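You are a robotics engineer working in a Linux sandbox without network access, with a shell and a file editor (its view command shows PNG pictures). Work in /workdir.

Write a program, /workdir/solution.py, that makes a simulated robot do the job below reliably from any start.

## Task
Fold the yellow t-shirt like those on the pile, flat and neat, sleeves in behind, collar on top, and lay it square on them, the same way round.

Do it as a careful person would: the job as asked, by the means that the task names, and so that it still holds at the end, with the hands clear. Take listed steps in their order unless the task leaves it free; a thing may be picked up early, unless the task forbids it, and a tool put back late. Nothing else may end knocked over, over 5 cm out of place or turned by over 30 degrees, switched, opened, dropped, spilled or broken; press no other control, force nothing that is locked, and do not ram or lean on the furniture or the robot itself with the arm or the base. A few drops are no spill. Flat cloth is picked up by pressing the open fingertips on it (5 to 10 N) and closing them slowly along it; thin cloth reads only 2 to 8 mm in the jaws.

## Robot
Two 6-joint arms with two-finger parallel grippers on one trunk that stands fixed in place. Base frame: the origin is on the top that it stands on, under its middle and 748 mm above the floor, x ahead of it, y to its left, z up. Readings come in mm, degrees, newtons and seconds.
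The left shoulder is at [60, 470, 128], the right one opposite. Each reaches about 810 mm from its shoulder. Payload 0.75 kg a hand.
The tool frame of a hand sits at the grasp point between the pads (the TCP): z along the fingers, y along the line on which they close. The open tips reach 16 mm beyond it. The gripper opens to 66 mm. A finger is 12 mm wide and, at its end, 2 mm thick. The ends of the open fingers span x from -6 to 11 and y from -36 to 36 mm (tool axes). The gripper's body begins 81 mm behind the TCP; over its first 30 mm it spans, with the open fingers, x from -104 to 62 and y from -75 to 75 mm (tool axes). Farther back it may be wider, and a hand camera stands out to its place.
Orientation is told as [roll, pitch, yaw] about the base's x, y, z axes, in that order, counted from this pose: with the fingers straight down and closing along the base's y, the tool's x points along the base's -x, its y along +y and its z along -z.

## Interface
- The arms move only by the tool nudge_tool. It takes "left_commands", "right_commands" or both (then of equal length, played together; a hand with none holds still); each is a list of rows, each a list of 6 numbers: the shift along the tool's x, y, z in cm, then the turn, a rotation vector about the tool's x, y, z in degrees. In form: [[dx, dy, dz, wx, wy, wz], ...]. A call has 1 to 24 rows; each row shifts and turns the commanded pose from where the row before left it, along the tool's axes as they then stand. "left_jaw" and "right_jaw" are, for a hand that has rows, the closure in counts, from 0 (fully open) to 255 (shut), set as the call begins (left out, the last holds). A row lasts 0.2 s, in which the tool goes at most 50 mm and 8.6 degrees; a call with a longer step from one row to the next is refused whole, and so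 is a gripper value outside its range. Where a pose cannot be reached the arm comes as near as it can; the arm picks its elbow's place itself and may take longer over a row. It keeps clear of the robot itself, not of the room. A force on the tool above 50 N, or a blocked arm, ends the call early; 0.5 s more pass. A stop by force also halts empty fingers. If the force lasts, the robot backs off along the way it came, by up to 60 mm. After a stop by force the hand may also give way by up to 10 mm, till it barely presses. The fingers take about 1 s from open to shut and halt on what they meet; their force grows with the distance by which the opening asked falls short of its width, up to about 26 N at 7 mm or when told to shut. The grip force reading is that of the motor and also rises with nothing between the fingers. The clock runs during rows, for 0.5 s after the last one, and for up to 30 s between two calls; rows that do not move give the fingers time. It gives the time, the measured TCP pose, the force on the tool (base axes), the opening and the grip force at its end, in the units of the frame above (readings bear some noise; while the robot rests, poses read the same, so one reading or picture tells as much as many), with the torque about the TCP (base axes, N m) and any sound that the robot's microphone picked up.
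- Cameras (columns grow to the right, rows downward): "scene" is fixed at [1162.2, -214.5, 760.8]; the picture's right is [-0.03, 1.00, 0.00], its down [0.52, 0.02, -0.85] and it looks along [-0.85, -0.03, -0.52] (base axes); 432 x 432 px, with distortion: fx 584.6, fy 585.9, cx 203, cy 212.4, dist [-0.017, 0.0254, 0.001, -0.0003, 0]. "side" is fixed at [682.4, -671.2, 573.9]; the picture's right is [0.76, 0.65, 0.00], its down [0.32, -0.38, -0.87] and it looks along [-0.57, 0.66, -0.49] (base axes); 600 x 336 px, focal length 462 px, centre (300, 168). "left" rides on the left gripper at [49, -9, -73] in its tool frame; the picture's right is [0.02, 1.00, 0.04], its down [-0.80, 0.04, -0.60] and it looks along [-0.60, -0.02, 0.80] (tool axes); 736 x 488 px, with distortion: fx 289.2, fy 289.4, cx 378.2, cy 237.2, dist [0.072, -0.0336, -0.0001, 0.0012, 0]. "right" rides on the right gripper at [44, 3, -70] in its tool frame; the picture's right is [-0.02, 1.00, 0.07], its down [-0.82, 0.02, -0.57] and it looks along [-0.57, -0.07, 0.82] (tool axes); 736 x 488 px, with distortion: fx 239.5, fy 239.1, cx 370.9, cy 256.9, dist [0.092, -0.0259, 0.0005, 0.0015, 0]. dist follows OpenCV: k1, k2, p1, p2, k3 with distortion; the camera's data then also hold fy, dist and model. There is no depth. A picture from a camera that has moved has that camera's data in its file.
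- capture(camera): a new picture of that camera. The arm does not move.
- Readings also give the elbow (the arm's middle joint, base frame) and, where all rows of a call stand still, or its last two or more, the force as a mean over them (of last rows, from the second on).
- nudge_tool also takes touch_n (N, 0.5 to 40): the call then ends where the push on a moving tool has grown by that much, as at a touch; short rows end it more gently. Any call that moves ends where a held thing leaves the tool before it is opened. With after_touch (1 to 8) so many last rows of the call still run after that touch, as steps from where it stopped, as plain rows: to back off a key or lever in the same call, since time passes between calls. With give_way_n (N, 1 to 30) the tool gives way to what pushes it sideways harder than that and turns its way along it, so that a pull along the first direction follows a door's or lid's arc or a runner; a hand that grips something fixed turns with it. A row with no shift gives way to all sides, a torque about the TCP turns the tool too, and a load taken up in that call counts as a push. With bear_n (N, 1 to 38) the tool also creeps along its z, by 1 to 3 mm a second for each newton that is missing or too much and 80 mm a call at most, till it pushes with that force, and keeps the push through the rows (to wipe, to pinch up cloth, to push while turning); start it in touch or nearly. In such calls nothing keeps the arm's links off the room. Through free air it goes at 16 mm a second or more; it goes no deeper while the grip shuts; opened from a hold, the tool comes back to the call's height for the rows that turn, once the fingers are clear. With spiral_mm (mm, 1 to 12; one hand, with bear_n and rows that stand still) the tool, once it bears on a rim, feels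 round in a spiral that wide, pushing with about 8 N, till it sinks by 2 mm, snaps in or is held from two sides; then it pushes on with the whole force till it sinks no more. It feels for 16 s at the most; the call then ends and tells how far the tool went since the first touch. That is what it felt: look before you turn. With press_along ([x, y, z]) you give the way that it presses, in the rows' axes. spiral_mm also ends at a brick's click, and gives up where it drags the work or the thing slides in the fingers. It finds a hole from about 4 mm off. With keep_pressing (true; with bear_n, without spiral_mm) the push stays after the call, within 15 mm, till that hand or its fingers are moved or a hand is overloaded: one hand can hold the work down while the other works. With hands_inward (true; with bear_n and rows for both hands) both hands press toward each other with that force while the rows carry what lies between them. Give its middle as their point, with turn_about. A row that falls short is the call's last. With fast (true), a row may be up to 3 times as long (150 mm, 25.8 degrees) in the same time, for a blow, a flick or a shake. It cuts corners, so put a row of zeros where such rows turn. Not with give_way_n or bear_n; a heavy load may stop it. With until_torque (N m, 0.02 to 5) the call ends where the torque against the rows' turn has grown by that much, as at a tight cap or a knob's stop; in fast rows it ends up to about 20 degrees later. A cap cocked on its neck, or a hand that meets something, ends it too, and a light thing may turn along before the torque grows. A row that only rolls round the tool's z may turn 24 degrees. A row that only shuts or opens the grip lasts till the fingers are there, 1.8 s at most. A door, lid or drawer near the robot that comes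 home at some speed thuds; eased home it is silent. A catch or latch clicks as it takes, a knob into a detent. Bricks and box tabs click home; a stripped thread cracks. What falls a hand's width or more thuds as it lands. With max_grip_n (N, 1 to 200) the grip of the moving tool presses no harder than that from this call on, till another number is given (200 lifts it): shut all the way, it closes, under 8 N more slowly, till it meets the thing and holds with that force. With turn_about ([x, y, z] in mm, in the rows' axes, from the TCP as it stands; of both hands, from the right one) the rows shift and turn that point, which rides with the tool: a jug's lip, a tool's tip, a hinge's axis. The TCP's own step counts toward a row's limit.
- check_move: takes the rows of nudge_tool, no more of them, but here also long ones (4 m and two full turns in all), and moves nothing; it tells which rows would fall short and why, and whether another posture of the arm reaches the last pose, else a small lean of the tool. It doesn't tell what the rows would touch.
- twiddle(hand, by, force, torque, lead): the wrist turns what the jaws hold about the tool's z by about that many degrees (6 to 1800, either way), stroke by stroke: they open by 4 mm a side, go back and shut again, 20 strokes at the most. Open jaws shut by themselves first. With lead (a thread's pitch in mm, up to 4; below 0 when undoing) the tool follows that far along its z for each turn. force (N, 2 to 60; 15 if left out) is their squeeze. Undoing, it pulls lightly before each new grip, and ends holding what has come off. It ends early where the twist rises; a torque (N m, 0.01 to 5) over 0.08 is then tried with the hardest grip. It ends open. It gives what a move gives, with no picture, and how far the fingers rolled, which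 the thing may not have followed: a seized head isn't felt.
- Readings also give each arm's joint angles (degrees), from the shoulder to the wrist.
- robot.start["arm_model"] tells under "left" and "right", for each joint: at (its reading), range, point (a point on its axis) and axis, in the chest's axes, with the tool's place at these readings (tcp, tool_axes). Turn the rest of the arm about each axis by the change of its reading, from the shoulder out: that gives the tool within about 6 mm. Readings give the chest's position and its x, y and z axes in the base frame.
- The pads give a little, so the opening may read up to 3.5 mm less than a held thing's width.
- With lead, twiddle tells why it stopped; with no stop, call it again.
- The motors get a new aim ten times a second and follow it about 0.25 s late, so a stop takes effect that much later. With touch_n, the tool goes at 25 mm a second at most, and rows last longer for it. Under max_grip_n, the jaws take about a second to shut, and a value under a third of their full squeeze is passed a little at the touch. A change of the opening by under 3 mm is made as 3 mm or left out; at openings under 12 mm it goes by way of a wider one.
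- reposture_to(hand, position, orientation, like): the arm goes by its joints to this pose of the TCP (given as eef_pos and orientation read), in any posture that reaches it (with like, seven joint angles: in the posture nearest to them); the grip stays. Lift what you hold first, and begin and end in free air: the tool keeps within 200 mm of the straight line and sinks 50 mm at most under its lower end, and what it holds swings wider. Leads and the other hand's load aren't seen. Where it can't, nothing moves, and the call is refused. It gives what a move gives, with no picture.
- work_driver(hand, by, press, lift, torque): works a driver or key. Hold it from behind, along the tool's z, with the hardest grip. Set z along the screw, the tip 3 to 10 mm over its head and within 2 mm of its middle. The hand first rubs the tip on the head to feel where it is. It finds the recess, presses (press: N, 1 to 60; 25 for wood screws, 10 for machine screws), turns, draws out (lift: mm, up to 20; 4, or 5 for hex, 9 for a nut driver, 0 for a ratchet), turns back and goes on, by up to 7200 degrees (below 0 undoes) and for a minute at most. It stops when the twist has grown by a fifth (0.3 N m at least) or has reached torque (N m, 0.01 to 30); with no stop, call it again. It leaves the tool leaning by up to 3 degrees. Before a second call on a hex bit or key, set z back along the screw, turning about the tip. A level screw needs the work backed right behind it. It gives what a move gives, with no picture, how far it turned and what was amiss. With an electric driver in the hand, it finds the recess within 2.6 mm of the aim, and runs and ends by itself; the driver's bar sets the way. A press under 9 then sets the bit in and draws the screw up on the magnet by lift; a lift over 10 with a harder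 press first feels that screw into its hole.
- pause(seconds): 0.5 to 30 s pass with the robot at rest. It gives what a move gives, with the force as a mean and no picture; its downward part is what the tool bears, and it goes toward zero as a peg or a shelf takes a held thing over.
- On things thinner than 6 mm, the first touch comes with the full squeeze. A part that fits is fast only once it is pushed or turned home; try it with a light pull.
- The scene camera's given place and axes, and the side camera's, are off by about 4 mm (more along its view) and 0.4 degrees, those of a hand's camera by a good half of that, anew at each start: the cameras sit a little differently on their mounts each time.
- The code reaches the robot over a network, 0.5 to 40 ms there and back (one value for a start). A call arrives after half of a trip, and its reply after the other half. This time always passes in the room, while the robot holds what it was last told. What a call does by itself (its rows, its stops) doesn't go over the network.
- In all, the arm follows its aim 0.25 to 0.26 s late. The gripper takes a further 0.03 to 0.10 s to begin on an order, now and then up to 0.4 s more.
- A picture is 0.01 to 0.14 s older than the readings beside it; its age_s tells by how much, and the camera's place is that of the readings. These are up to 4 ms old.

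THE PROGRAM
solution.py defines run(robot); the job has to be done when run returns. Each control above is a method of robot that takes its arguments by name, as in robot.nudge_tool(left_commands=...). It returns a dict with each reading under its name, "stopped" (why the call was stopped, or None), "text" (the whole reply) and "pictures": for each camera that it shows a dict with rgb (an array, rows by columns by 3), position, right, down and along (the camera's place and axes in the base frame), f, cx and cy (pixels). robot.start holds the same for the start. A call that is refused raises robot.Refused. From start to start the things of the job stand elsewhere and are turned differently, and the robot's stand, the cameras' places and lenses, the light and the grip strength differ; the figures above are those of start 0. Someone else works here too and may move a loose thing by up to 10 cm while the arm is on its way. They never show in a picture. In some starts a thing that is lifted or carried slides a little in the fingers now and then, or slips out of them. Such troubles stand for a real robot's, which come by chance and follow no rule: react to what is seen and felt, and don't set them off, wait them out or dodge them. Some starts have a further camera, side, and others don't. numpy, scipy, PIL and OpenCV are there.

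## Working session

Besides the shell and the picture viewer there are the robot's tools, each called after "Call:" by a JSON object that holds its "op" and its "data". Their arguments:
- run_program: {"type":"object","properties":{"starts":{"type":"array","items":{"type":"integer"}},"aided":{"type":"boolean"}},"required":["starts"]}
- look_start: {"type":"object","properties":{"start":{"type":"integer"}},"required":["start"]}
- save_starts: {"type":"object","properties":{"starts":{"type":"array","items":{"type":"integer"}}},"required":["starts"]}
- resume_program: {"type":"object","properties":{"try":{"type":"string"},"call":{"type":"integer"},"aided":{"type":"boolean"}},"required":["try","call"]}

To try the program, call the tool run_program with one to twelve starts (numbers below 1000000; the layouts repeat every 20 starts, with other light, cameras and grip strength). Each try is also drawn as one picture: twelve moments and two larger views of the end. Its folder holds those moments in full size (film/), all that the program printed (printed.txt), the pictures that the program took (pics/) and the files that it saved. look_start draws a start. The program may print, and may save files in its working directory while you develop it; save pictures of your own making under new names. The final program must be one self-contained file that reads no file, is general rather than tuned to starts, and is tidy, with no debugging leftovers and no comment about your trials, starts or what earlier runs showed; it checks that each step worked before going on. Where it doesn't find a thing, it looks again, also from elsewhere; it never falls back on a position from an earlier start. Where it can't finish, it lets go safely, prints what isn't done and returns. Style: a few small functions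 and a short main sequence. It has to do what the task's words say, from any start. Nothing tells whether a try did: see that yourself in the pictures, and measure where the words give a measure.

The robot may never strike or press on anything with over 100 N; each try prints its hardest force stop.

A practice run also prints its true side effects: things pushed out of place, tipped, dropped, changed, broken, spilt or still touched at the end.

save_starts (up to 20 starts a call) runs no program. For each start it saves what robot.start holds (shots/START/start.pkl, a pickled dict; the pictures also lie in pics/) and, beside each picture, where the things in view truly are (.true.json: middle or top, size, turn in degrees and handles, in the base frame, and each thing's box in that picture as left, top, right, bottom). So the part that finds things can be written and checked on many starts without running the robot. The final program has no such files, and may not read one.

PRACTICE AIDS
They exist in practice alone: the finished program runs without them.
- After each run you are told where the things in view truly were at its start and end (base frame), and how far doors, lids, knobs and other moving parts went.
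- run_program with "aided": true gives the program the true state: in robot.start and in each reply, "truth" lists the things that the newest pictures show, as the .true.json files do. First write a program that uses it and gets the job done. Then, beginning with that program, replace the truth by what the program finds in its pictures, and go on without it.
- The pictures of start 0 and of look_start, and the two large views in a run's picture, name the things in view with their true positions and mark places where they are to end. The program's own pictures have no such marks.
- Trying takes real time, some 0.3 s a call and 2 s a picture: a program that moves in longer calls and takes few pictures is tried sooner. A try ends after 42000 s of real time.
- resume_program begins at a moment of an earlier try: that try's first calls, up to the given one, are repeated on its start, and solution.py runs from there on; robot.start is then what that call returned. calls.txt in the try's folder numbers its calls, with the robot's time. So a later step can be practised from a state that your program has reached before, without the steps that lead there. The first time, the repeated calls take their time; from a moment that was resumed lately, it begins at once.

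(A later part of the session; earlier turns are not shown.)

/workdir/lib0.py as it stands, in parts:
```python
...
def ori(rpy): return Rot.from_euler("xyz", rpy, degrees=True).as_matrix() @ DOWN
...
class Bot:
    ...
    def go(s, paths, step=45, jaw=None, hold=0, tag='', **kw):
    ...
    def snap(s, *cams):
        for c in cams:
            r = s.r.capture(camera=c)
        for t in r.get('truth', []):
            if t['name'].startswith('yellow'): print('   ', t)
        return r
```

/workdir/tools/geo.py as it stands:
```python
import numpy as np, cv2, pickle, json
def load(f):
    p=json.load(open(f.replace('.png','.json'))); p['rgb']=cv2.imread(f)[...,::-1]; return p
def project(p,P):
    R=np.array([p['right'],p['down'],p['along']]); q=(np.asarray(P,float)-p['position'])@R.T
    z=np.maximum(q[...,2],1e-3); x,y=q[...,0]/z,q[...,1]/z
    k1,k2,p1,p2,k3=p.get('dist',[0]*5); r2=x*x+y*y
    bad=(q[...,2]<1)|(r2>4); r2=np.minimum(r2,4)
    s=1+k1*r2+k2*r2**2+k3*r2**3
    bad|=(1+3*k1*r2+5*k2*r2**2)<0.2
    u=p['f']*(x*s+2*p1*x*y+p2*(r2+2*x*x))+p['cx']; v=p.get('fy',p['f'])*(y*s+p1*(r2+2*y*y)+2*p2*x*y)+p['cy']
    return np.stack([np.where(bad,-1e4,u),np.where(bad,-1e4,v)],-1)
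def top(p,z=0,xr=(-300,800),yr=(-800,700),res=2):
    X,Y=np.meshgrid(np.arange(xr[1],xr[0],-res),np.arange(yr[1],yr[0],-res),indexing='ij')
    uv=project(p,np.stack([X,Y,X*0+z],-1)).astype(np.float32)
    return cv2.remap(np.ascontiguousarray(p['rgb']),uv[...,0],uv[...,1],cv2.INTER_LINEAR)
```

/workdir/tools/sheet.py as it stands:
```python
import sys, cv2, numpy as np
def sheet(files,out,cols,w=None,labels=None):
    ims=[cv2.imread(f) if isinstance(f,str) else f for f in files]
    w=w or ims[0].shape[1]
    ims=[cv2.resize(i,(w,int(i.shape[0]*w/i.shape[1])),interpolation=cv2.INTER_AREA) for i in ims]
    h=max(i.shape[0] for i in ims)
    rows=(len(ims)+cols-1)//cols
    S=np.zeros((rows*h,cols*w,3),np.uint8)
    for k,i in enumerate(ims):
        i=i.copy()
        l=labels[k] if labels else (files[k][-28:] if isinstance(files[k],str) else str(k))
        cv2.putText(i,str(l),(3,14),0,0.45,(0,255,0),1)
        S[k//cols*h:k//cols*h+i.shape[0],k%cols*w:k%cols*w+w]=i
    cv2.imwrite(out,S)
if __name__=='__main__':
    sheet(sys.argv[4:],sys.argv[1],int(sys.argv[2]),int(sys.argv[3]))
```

View /workdir/runs/003_start16/film.png

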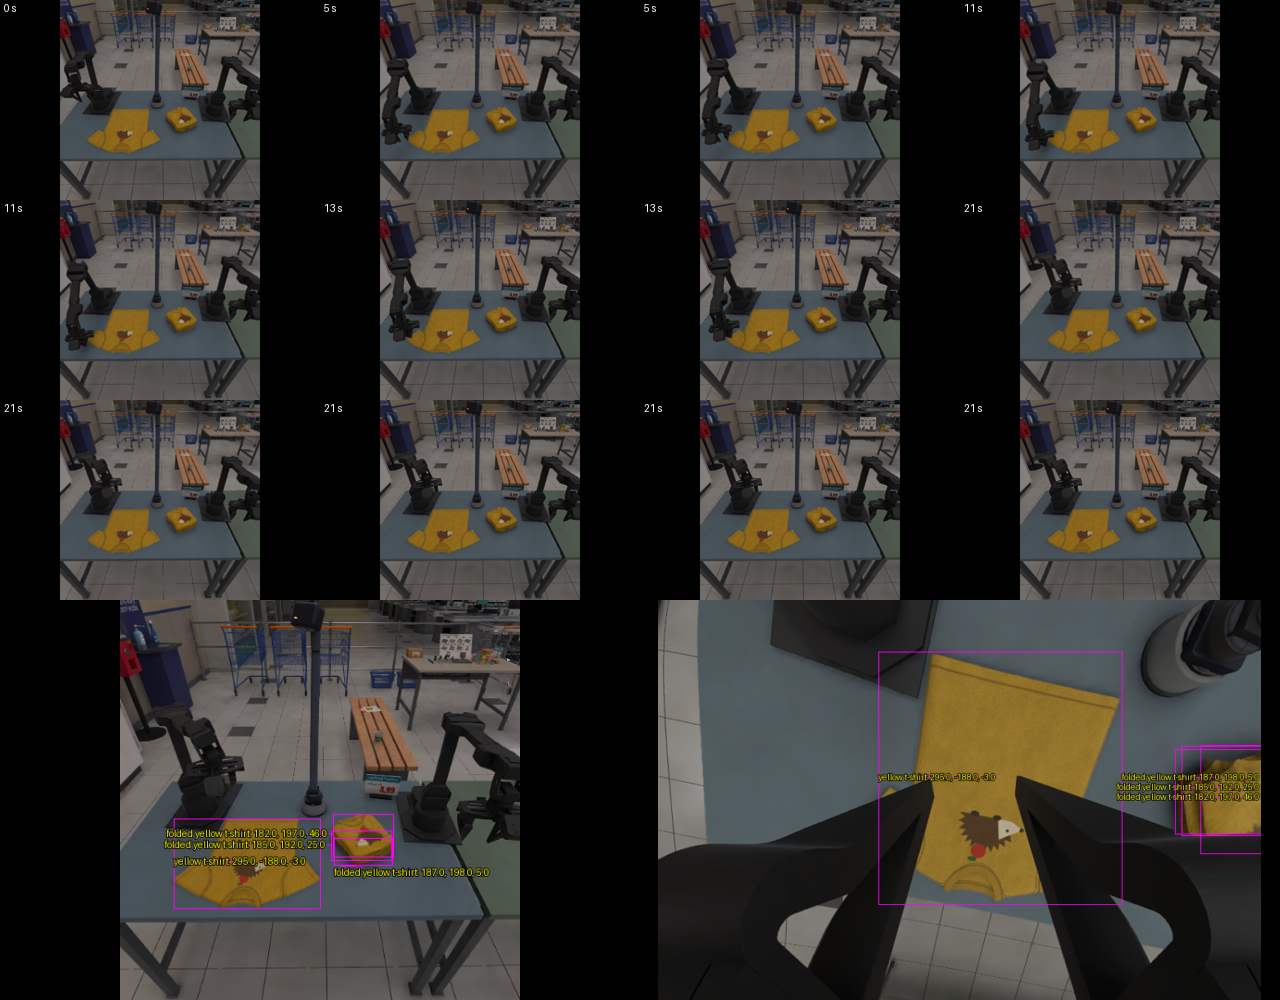

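```bash
cd /workdir; cat lib0.py > solution.py; cat >> solution.py <<'E'
def run(robot):
    t0=time.time()
    b = Bot(robot)
    T = [t for t in robot.start['truth'] if t['name'].startswith('yellow')][0]
    c=np.array(T['own_corners'][2])+[-35,30,0]
    R=ori([0,0,-20])
    b.go({'right':[([c[0],c[1],60],R),([c[0],c[1],30],R)]},tag='above',jaw=100); print(time.time()-t0)
    b.go({'right':[b.cmd['right']]},tag='bear',hold=8,bear_n=6); print(time.time()-t0)
    b.snap('right')
    b.go({'right':[b.cmd['right']]},tag='close',hold=6,bear_n=6,jaw=255); print(time.time()-t0)
    b.snap('right')
    b.cmd['right']=(b.cmd['right'][0]-[0,0,25],R)
    b.go({'right':[([c[0],c[1]+60,110],R)]},tag='lift',step=25); print(time.time()-t0)
    b.snap('right','side','scene'); print(time.time()-t0)
    b.go({'right':[([c[0]-10,c[1]+120,130],R),([c[0]-20,c[1]+200,100],R),([c[0]-25,c[1]+240,25],R)]},tag='over',step=25); print(time.time()-t0)
    b.go({'right':[b.cmd['right']]},tag='open',jaw=100,hold=2)
    b.go({'right':[([c[0]-25,c[1]+240,150],R),([400,-200,300],ori([0,20,0]))]},tag='up'); print(time.time()-t0)
    b.snap('right','side','scene'); print(time.time()-t0)
    c=np.array([200,-190,0])
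    b.go({'right':[([c[0],c[1],60],R),([c[0],c[1],30],R)]},tag='above',jaw=100); print(time.time()-t0)
    b.go({'right':[b.cmd['right']]},tag='bear',hold=8,bear_n=6); print(time.time()-t0)
    b.go({'right':[b.cmd['right']]},tag='close',hold=6,bear_n=6,jaw=255); print(time.time()-t0)
    b.snap('right')
    b.cmd['right']=(b.cmd['right'][0]-[0,0,25],R)
    b.go({'right':[([c[0],c[1],110],R)]},tag='lift',step=25); print(time.time()-t0)
    b.snap('side','scene'); print(time.time()-t0)
    b.go({'right':[([c[0]+50,c[1],310],R)]},tag='lift',step=25); print(time.time()-t0)
    b.snap('side','scene'); print(time.time()-t0)
E
```

```text
(no output)
```

Call:
{"op": "run_program", "data": {"starts": [16], "aided": true}}

```text
start 16: the program ran to its end; ended at 34 s after 25 calls; force stops 1, the hardest at 64 N; side effects: child tee is still touched; picture: runs/004_start16/film.png
truly, at the start (base frame, mm): yellow t-shirt middle [295.0, -188.0, -3.0], its own corners (two of the hem, then the upper outer ends) [[77.0, -56.0, -3.0], [104.0, -356.0, -2.0], [416.0, -409.0, -2.0], [375.0, 50.0, -2.0]], the middle of its top edge [474.0, -172.0, -3.0], 100% lying open; folded yellow t-shirt middle [182.0, 197.0, 46.0], turned 120.0 degrees; folded yellow t-shirt middle [185.0, 192.0, 25.0], turned 121.0 degrees; folded yellow t-shirt middle [187.0, 198.0, 5.0], turned 119.0 degrees
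truly, at the end (base frame, mm): yellow t-shirt middle [253.0, -168.0, 181.0], its own corners (two of the hem, then the upper outer ends) [[212.0, -94.0, 185.0], [202.0, -157.0, 146.0], [248.0, -140.0, 119.0], [247.0, -81.0, 65.0]], the middle of its top edge [313.0, -179.0, 54.0], 15% lying open; folded yellow t-shirt middle [182.0, 197.0, 46.0], turned 120.0 degrees; folded yellow t-shirt middle [185.0, 192.0, 25.0], turned 121.0 degrees; folded yellow t-shirt middle [187.0, 198.0, 5.0], turned 119.0 degrees
3.3, 28.3] dR [-0.4  0.   0.1] F [-2.3, -3.2, 1.3] w 39.9 0.1 None []
up right t 18.8 cmd [ 400. -200.  300.] pos [396.1, -187.6, 278.5] dR [-1.  -3.7 -4. ] F [-4.5, -3.4, -3.7] w 39.9 0.1 None []
106.14018535614014
    {'name': 'yellow t-shirt', 'centre': [292.0, -156.0, 2.0], 'corners': [[83.0, -64.0, -3.0], [129.0, -314.0, 9.0], [476.0, -208.0, 5.0], [373.0, 46.0, -2.0]], 'top_z': 45.0, 'own_corners': [[83.0, -64.0, -3.0], [118.0, -294.0, 2.0], [346.0, -109.0, 45.0], [383.0, 39.0, -3.0]], 'lies_open': 0.72, 'neck': [473.0, -188.0, -3.0]}
108.30076265335083
above right t 21.3 cmd [ 200. -190.   30.] pos [215.6, -165.1, 13.1] dR [-0.  -3.9 -3.5] F [-1.0, -0.4, 1.5] w 39.5 0.1 stopped in row 8 (right hand): the force on the tool passed its limit at 64 N (the readings are from after the stop); the commanded pose is now the measured one []
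114.35670256614685
bear right t 23.6 cmd [ 200. -190.   30.] pos [215.8, -164.6, 12.9] dR [ 0.1 -3.9 -3.5] F [-0.4, -0.6, 8.6] w 39.9 0.0 None []
128.6814546585083
close right t 30.4 cmd [ 200. -190.   30.] pos [216.6, -164.2, 12.1] dR [ 0.2 -4.  -3.4] F [-0.5, 0.1, 8.2] w 3.4 10.2 None []
178.87017917633057
    {'name': 'yellow t-shirt', 'centre': [290.0, -155.0, 1.0], 'corners': [[88.0, -64.0, -3.0], [129.0, -305.0, 9.0], [475.0, -208.0, 6.0], [362.0, 42.0, -2.0]], 'top_z': 38.0, 'own_corners': [[88.0, -64.0, -3.0], [119.0, -285.0, 3.0], [348.0, -85.0, 18.0], [372.0, 35.0, -3.0]], 'lies_open': 0.67, 'neck': [472.0, -186.0, -3.0]}
lift right t 31.9 cmd [ 200. -190.  110.] pos [209.0, -168.0, 107.5] dR [-1.3 -3.3 -3.7] F [-0.5, -0.3, -2.5] w 3.4 9.9 None []
189.3295259475708
    {'name': 'yellow t-shirt', 'centre': [264.0, -154.0, 23.0], 'corners': [[103.0, -236.0, 7.0], [106.0, -259.0, 4.0], [435.0, -205.0, 6.0], [297.0, 31.0, -2.0]], 'top_z': 106.0, 'own_corners': [[189.0, -63.0, -3.0], [103.0, -236.0, 7.0], [306.0, -89.0, 5.0], [308.0, 26.0, -2.0]], 'lies_open': 0.48, 'neck': [430.0, -183.0, -3.0]}
190.270494222641
lift right t 34.3 cmd [ 250. -190.  310.] pos [241.9, -168.6, 314.2] dR [-0.2 -3.7 -3.5] F [-1.3, -3.2, -3.5] w 3.4 9.7 None []
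202.06804370880127
    {'name': 'yellow t-shirt', 'centre': [253.0, -168.0, 181.0], 'corners': [[160.0, -165.0, 228.0], [251.0, -240.0, 234.0], [323.0, -158.0, 106.0], [246.0, -69.0, 77.0]], 'top_z': 312.0, 'own_corners': [[212.0, -94.0, 185.0], [202.0, -156.0, 146.0], [248.0, -140.0, 119.0], [246.0, -81.0, 65.0]], 'lies_open': 0.15, 'neck': [312.0, -179.0, 54.0]}
203.06472635269165
```

```bash
cd /workdir; d=$(ls -d runs/* | tail -1); grep -v "^    {" $d/printed.txt; python3 tools/sheet.py view/a.png 4 480 $(ls $d/pics/*.png | grep -v 000_)
```

```text
above right t 2.0 cmd [ 381. -379.   30.] pos [384.2, -376.1, 31.7] dR [ 0.2 -0.4  0.5] F [-0.8, 0.1, 1.0] w 39.9 0.0 None []
0.9970583915710449
bear right t 4.3 cmd [ 381. -379.   30.] pos [386.1, -375.6, 13.9] dR [ 0.2 -0.5  0.1] F [-2.4, -1.4, 13.0] w 40.3 0.7 None []
7.633556604385376
close right t 11.0 cmd [ 381. -379.   30.] pos [386.3, -376.8, 13.4] dR [ 0.2 -0.5 -0.1] F [-0.5, -0.4, 7.5] w 3.8 10.1 None []
52.919633865356445
lift right t 12.6 cmd [ 381. -319.  110.] pos [379.2, -321.3, 106.8] dR [-0.4  1.   0.1] F [0.1, 0.4, -1.9] w 3.8 9.8 None []
63.07804322242737
64.89191675186157
over right t 15.4 cmd [ 356. -139.   25.] pos [356.7, -143.8, 29.0] dR [-0.6  0.2  0.1] F [-2.7, -2.8, 0.4] w 3.8 9.2 None []
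83.21330308914185
open right t 16.9 cmd [ 356. -139.   25.] pos [357.2, -143.3, 28.3] dR [-0.4  0.   0.1] F [-2.3, -3.2, 1.3] w 39.9 0.1 None []
up right t 18.8 cmd [ 400. -200.  300.] pos [396.1, -187.6, 278.5] dR [-1.  -3.7 -4. ] F [-4.5, -3.4, -3.7] w 39.9 0.1 None []
106.14018535614014
108.30076265335083
above right t 21.3 cmd [ 200. -190.   30.] pos [215.6, -165.1, 13.1] dR [-0.  -3.9 -3.5] F [-1.0, -0.4, 1.5] w 39.5 0.1 stopped in row 8 (right hand): the force on the tool passed its limit at 64 N (the readings are from after the stop); the commanded pose is now the measured one []
114.35670256614685
bear right t 23.6 cmd [ 200. -190.   30.] pos [215.8, -164.6, 12.9] dR [ 0.1 -3.9 -3.5] F [-0.4, -0.6, 8.6] w 39.9 0.0 None []
128.6814546585083
close right t 30.4 cmd [ 200. -190.   30.] pos [216.6, -164.2, 12.1] dR [ 0.2 -4.  -3.4] F [-0.5, 0.1, 8.2] w 3.4 10.2 None []
178.87017917633057
lift right t 31.9 cmd [ 200. -190.  110.] pos [209.0, -168.0, 107.5] dR [-1.3 -3.3 -3.7] F [-0.5, -0.3, -2.5] w 3.4 9.9 None []
189.3295259475708
190.270494222641
lift right t 34.3 cmd [ 250. -190.  310.] pos [241.9, -168.6, 314.2] dR [-0.2 -3.7 -3.5] F [-1.3, -3.2, -3.5] w 3.4 9.7 None []
202.06804370880127
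203.06472635269165
```

View /workdir/view/a.png

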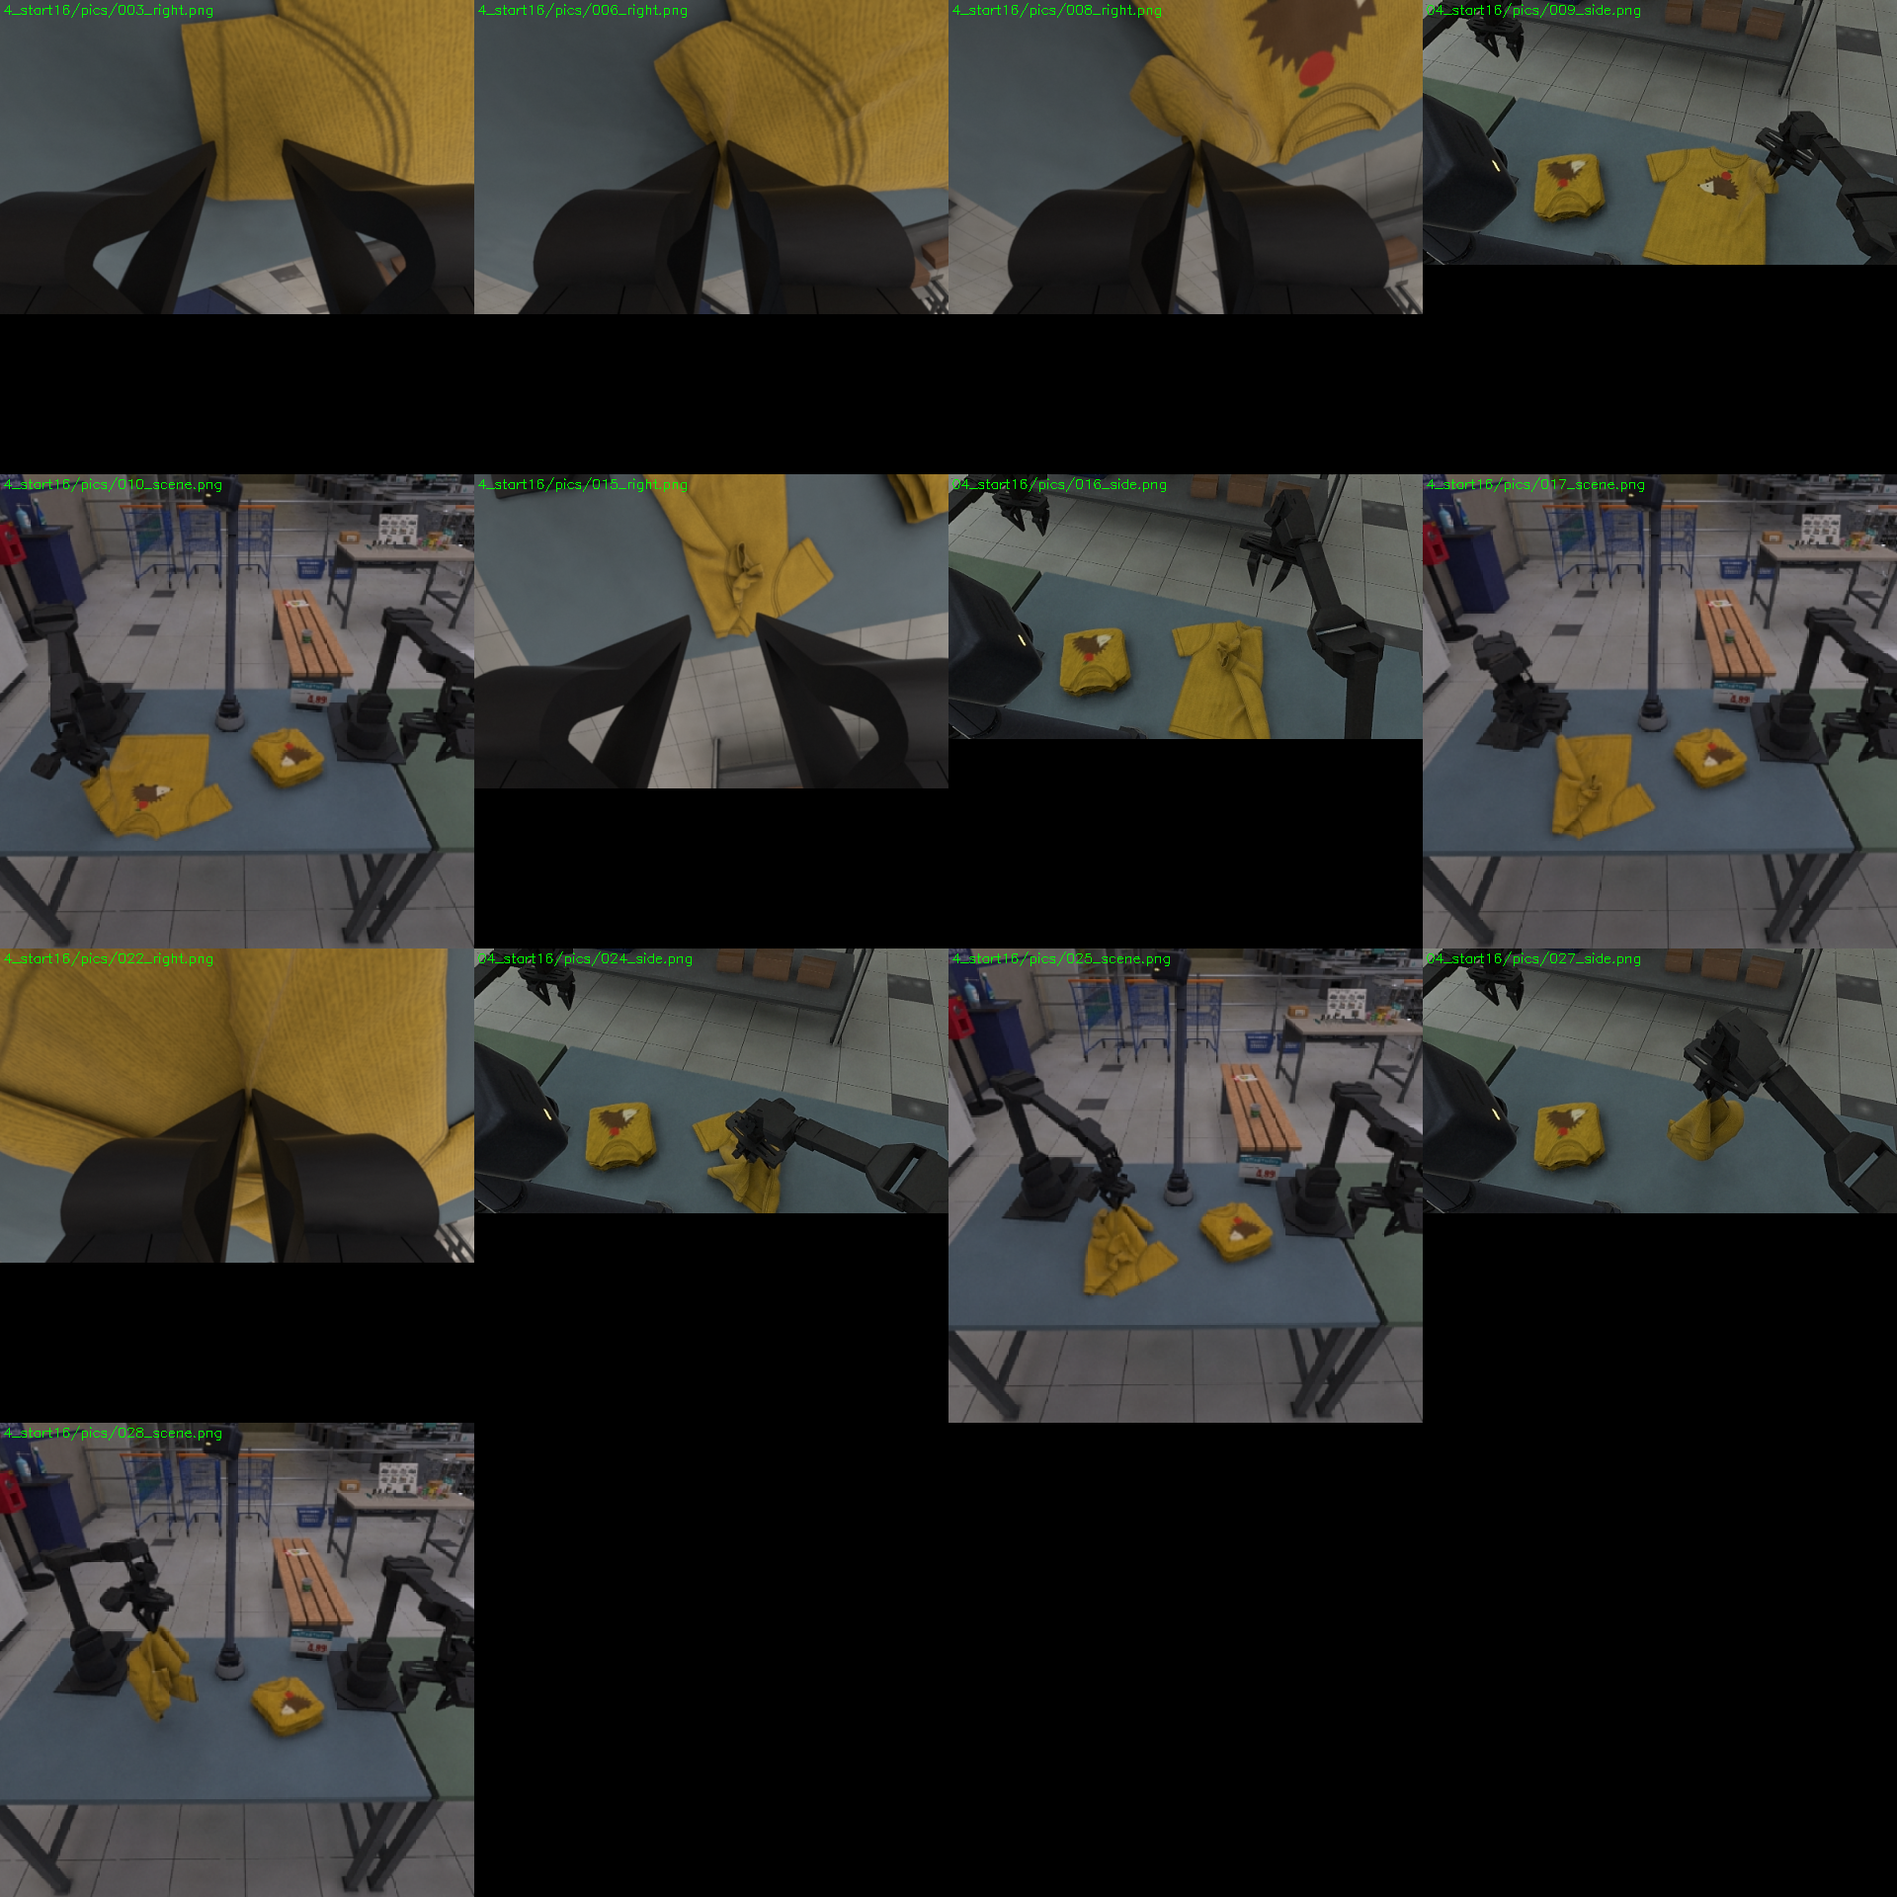

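```bash
cd /workdir; d=runs/004_start16; ls $d/film; python3 -c "
import cv2,sys
sys.path.insert(0,'tools')
from sheet import sheet
a=cv2.imread('$d/pics/015_right.png')[0:280,280:600]
b=cv2.imread('$d/pics/016_side.png')[170:336,250:440]
c=cv2.imread('$d/pics/006_right.png')[0:340,220:610]
e=cv2.imread('$d/pics/016_side.png')[170:300,110:260]
sheet([cv2.resize(x,(480,420),interpolation=cv2.INTER_CUBIC) for x in (a,b,c,e)],'view/a.png',4,400)
print(cv2.imread('$d/film/00_0s.png').shape)
"
```

```text
00_0s.png
01_11s.png
02_11s.png
03_13s.png
04_19s.png
05_19s.png
06_19s.png
07_30s.png
08_32s.png
09_34s.png
10_34s.png
11_34s.png
(400, 640, 3)
```

View /workdir/view/a.png

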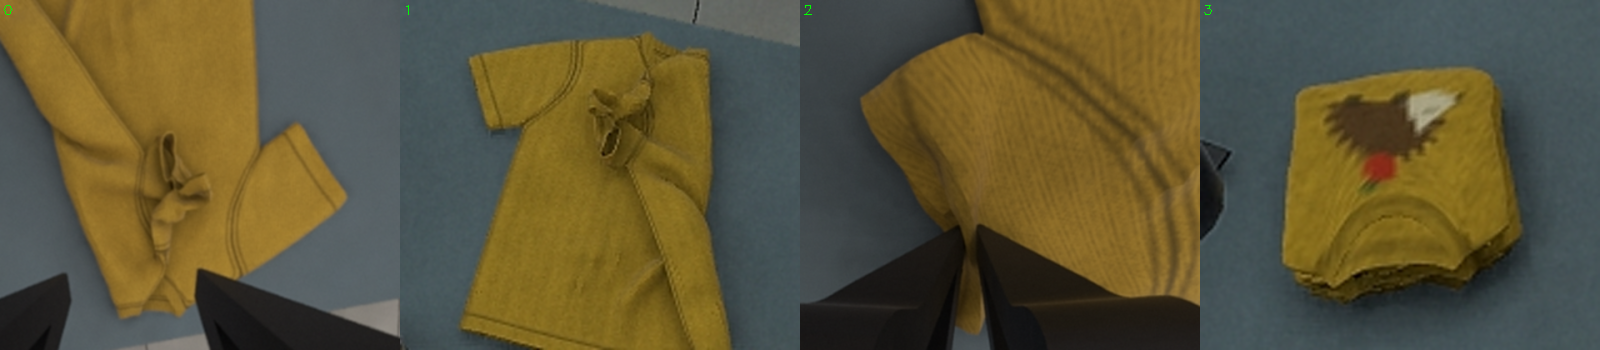

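```bash
cd /workdir; cat > /tmp/a.py <<'E'
import sys; sys.path.insert(0,'tools')
from geo import *; from sheet import sheet
ims=[]
for s,c in [(1,'scene'),(17,'side')]:
    d=pickle.load(open(f'shots/{s}/start.pkl','rb'))
    T=json.load(open(f'shots/{s}/pics/000_{c}.true.json'))['things']
    t=T[0]; oc=np.array(t['own_corners']); o=(oc[0]+oc[1])/2; u=np.array(t['neck'])-o; u[2]=0; u/=np.linalg.norm(u); v=np.array([-u[1],u[0],0])
    print([( ((q-o)@u).round(),((q-o)@v).round()) for q in list(oc)+[np.array(t['neck'])]])
    A,S=np.meshgrid(np.arange(430,-30,-1),np.arange(270,-270,-1),indexing='ij')
    uv=project(d['pictures'][c],o+A[...,None]*u+S[...,None]*v).astype(np.float32)
    im=cv2.remap(d['pictures'][c]['rgb'],uv[...,0],uv[...,1],cv2.INTER_CUBIC)[...,::-1].copy()
    m=(im[...,2].astype(int)-im[...,0]>35).astype(np.uint8)
    cn=max(cv2.findContours(m,0,1)[0],key=len); print([(int(430-y),int(270-x)) for x,y in cv2.approxPolyDP(cn,3,True)[:,0]])
    for a in range(0,430,50): cv2.line(im,(0,430-a),(540,430-a),(90,90,90),1)
    for a in range(-250,270,50): cv2.line(im,(270-a,0),(270-a,460),(90,90,90),1)
    ims.append(im)
t=T[1]; o=np.array(t['centre'])+[0,0,7]; y=np.radians(t['yaw']+90); u=np.array([np.cos(y),np.sin(y),0]); v=np.array([-u[1],u[0],0])
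uv=project(d['pictures'][c],o+(A[...,None]-200)*u/2+S[...,None]*v/2).astype(np.float32)
im=cv2.remap(d['pictures'][c]['rgb'],uv[...,0],uv[...,1],cv2.INTER_CUBIC)[...,::-1].copy(); cv2.rectangle(im,(90,31),(450,429),(0,0,255),1); ims.append(im)
sheet(ims,'view/a.png',3,540)
E
python3 /tmp/a.py
```

```text
[(np.float64(0.0), np.float64(151.0)), (np.float64(-0.0), np.float64(-151.0)), (np.float64(306.0), np.float64(-231.0)), (np.float64(305.0), np.float64(230.0)), (np.float64(385.0), np.float64(-0.0))]
[(308, 227), (297, 227), (223, 179), (235, 146), (232, 143), (55, 142), (4, -37), (6, -162), (234, -163), (224, -201), (302, -251), (314, -245), (363, -155), (391, -82), (405, -63), (393, -31), (393, 13), (405, 42), (389, 64), (346, 165)]
[(np.float64(0.0), np.float64(151.0)), (np.float64(-0.0), np.float64(-151.0)), (np.float64(306.0), np.float64(-230.0)), (np.float64(306.0), np.float64(230.0)), (np.float64(384.0), np.float64(-0.0))]
[(308, -235), (347, -171), (389, -71), (403, -53), (392, -24), (392, 20), (404, 52), (392, 66), (364, 140), (316, 229), (308, 238), (302, 238), (231, 194), (226, 184), (237, 157), (233, 152), (8, 151), (6, 75), (54, -150), (235, -151), (224, -188), (297, -235)]
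```

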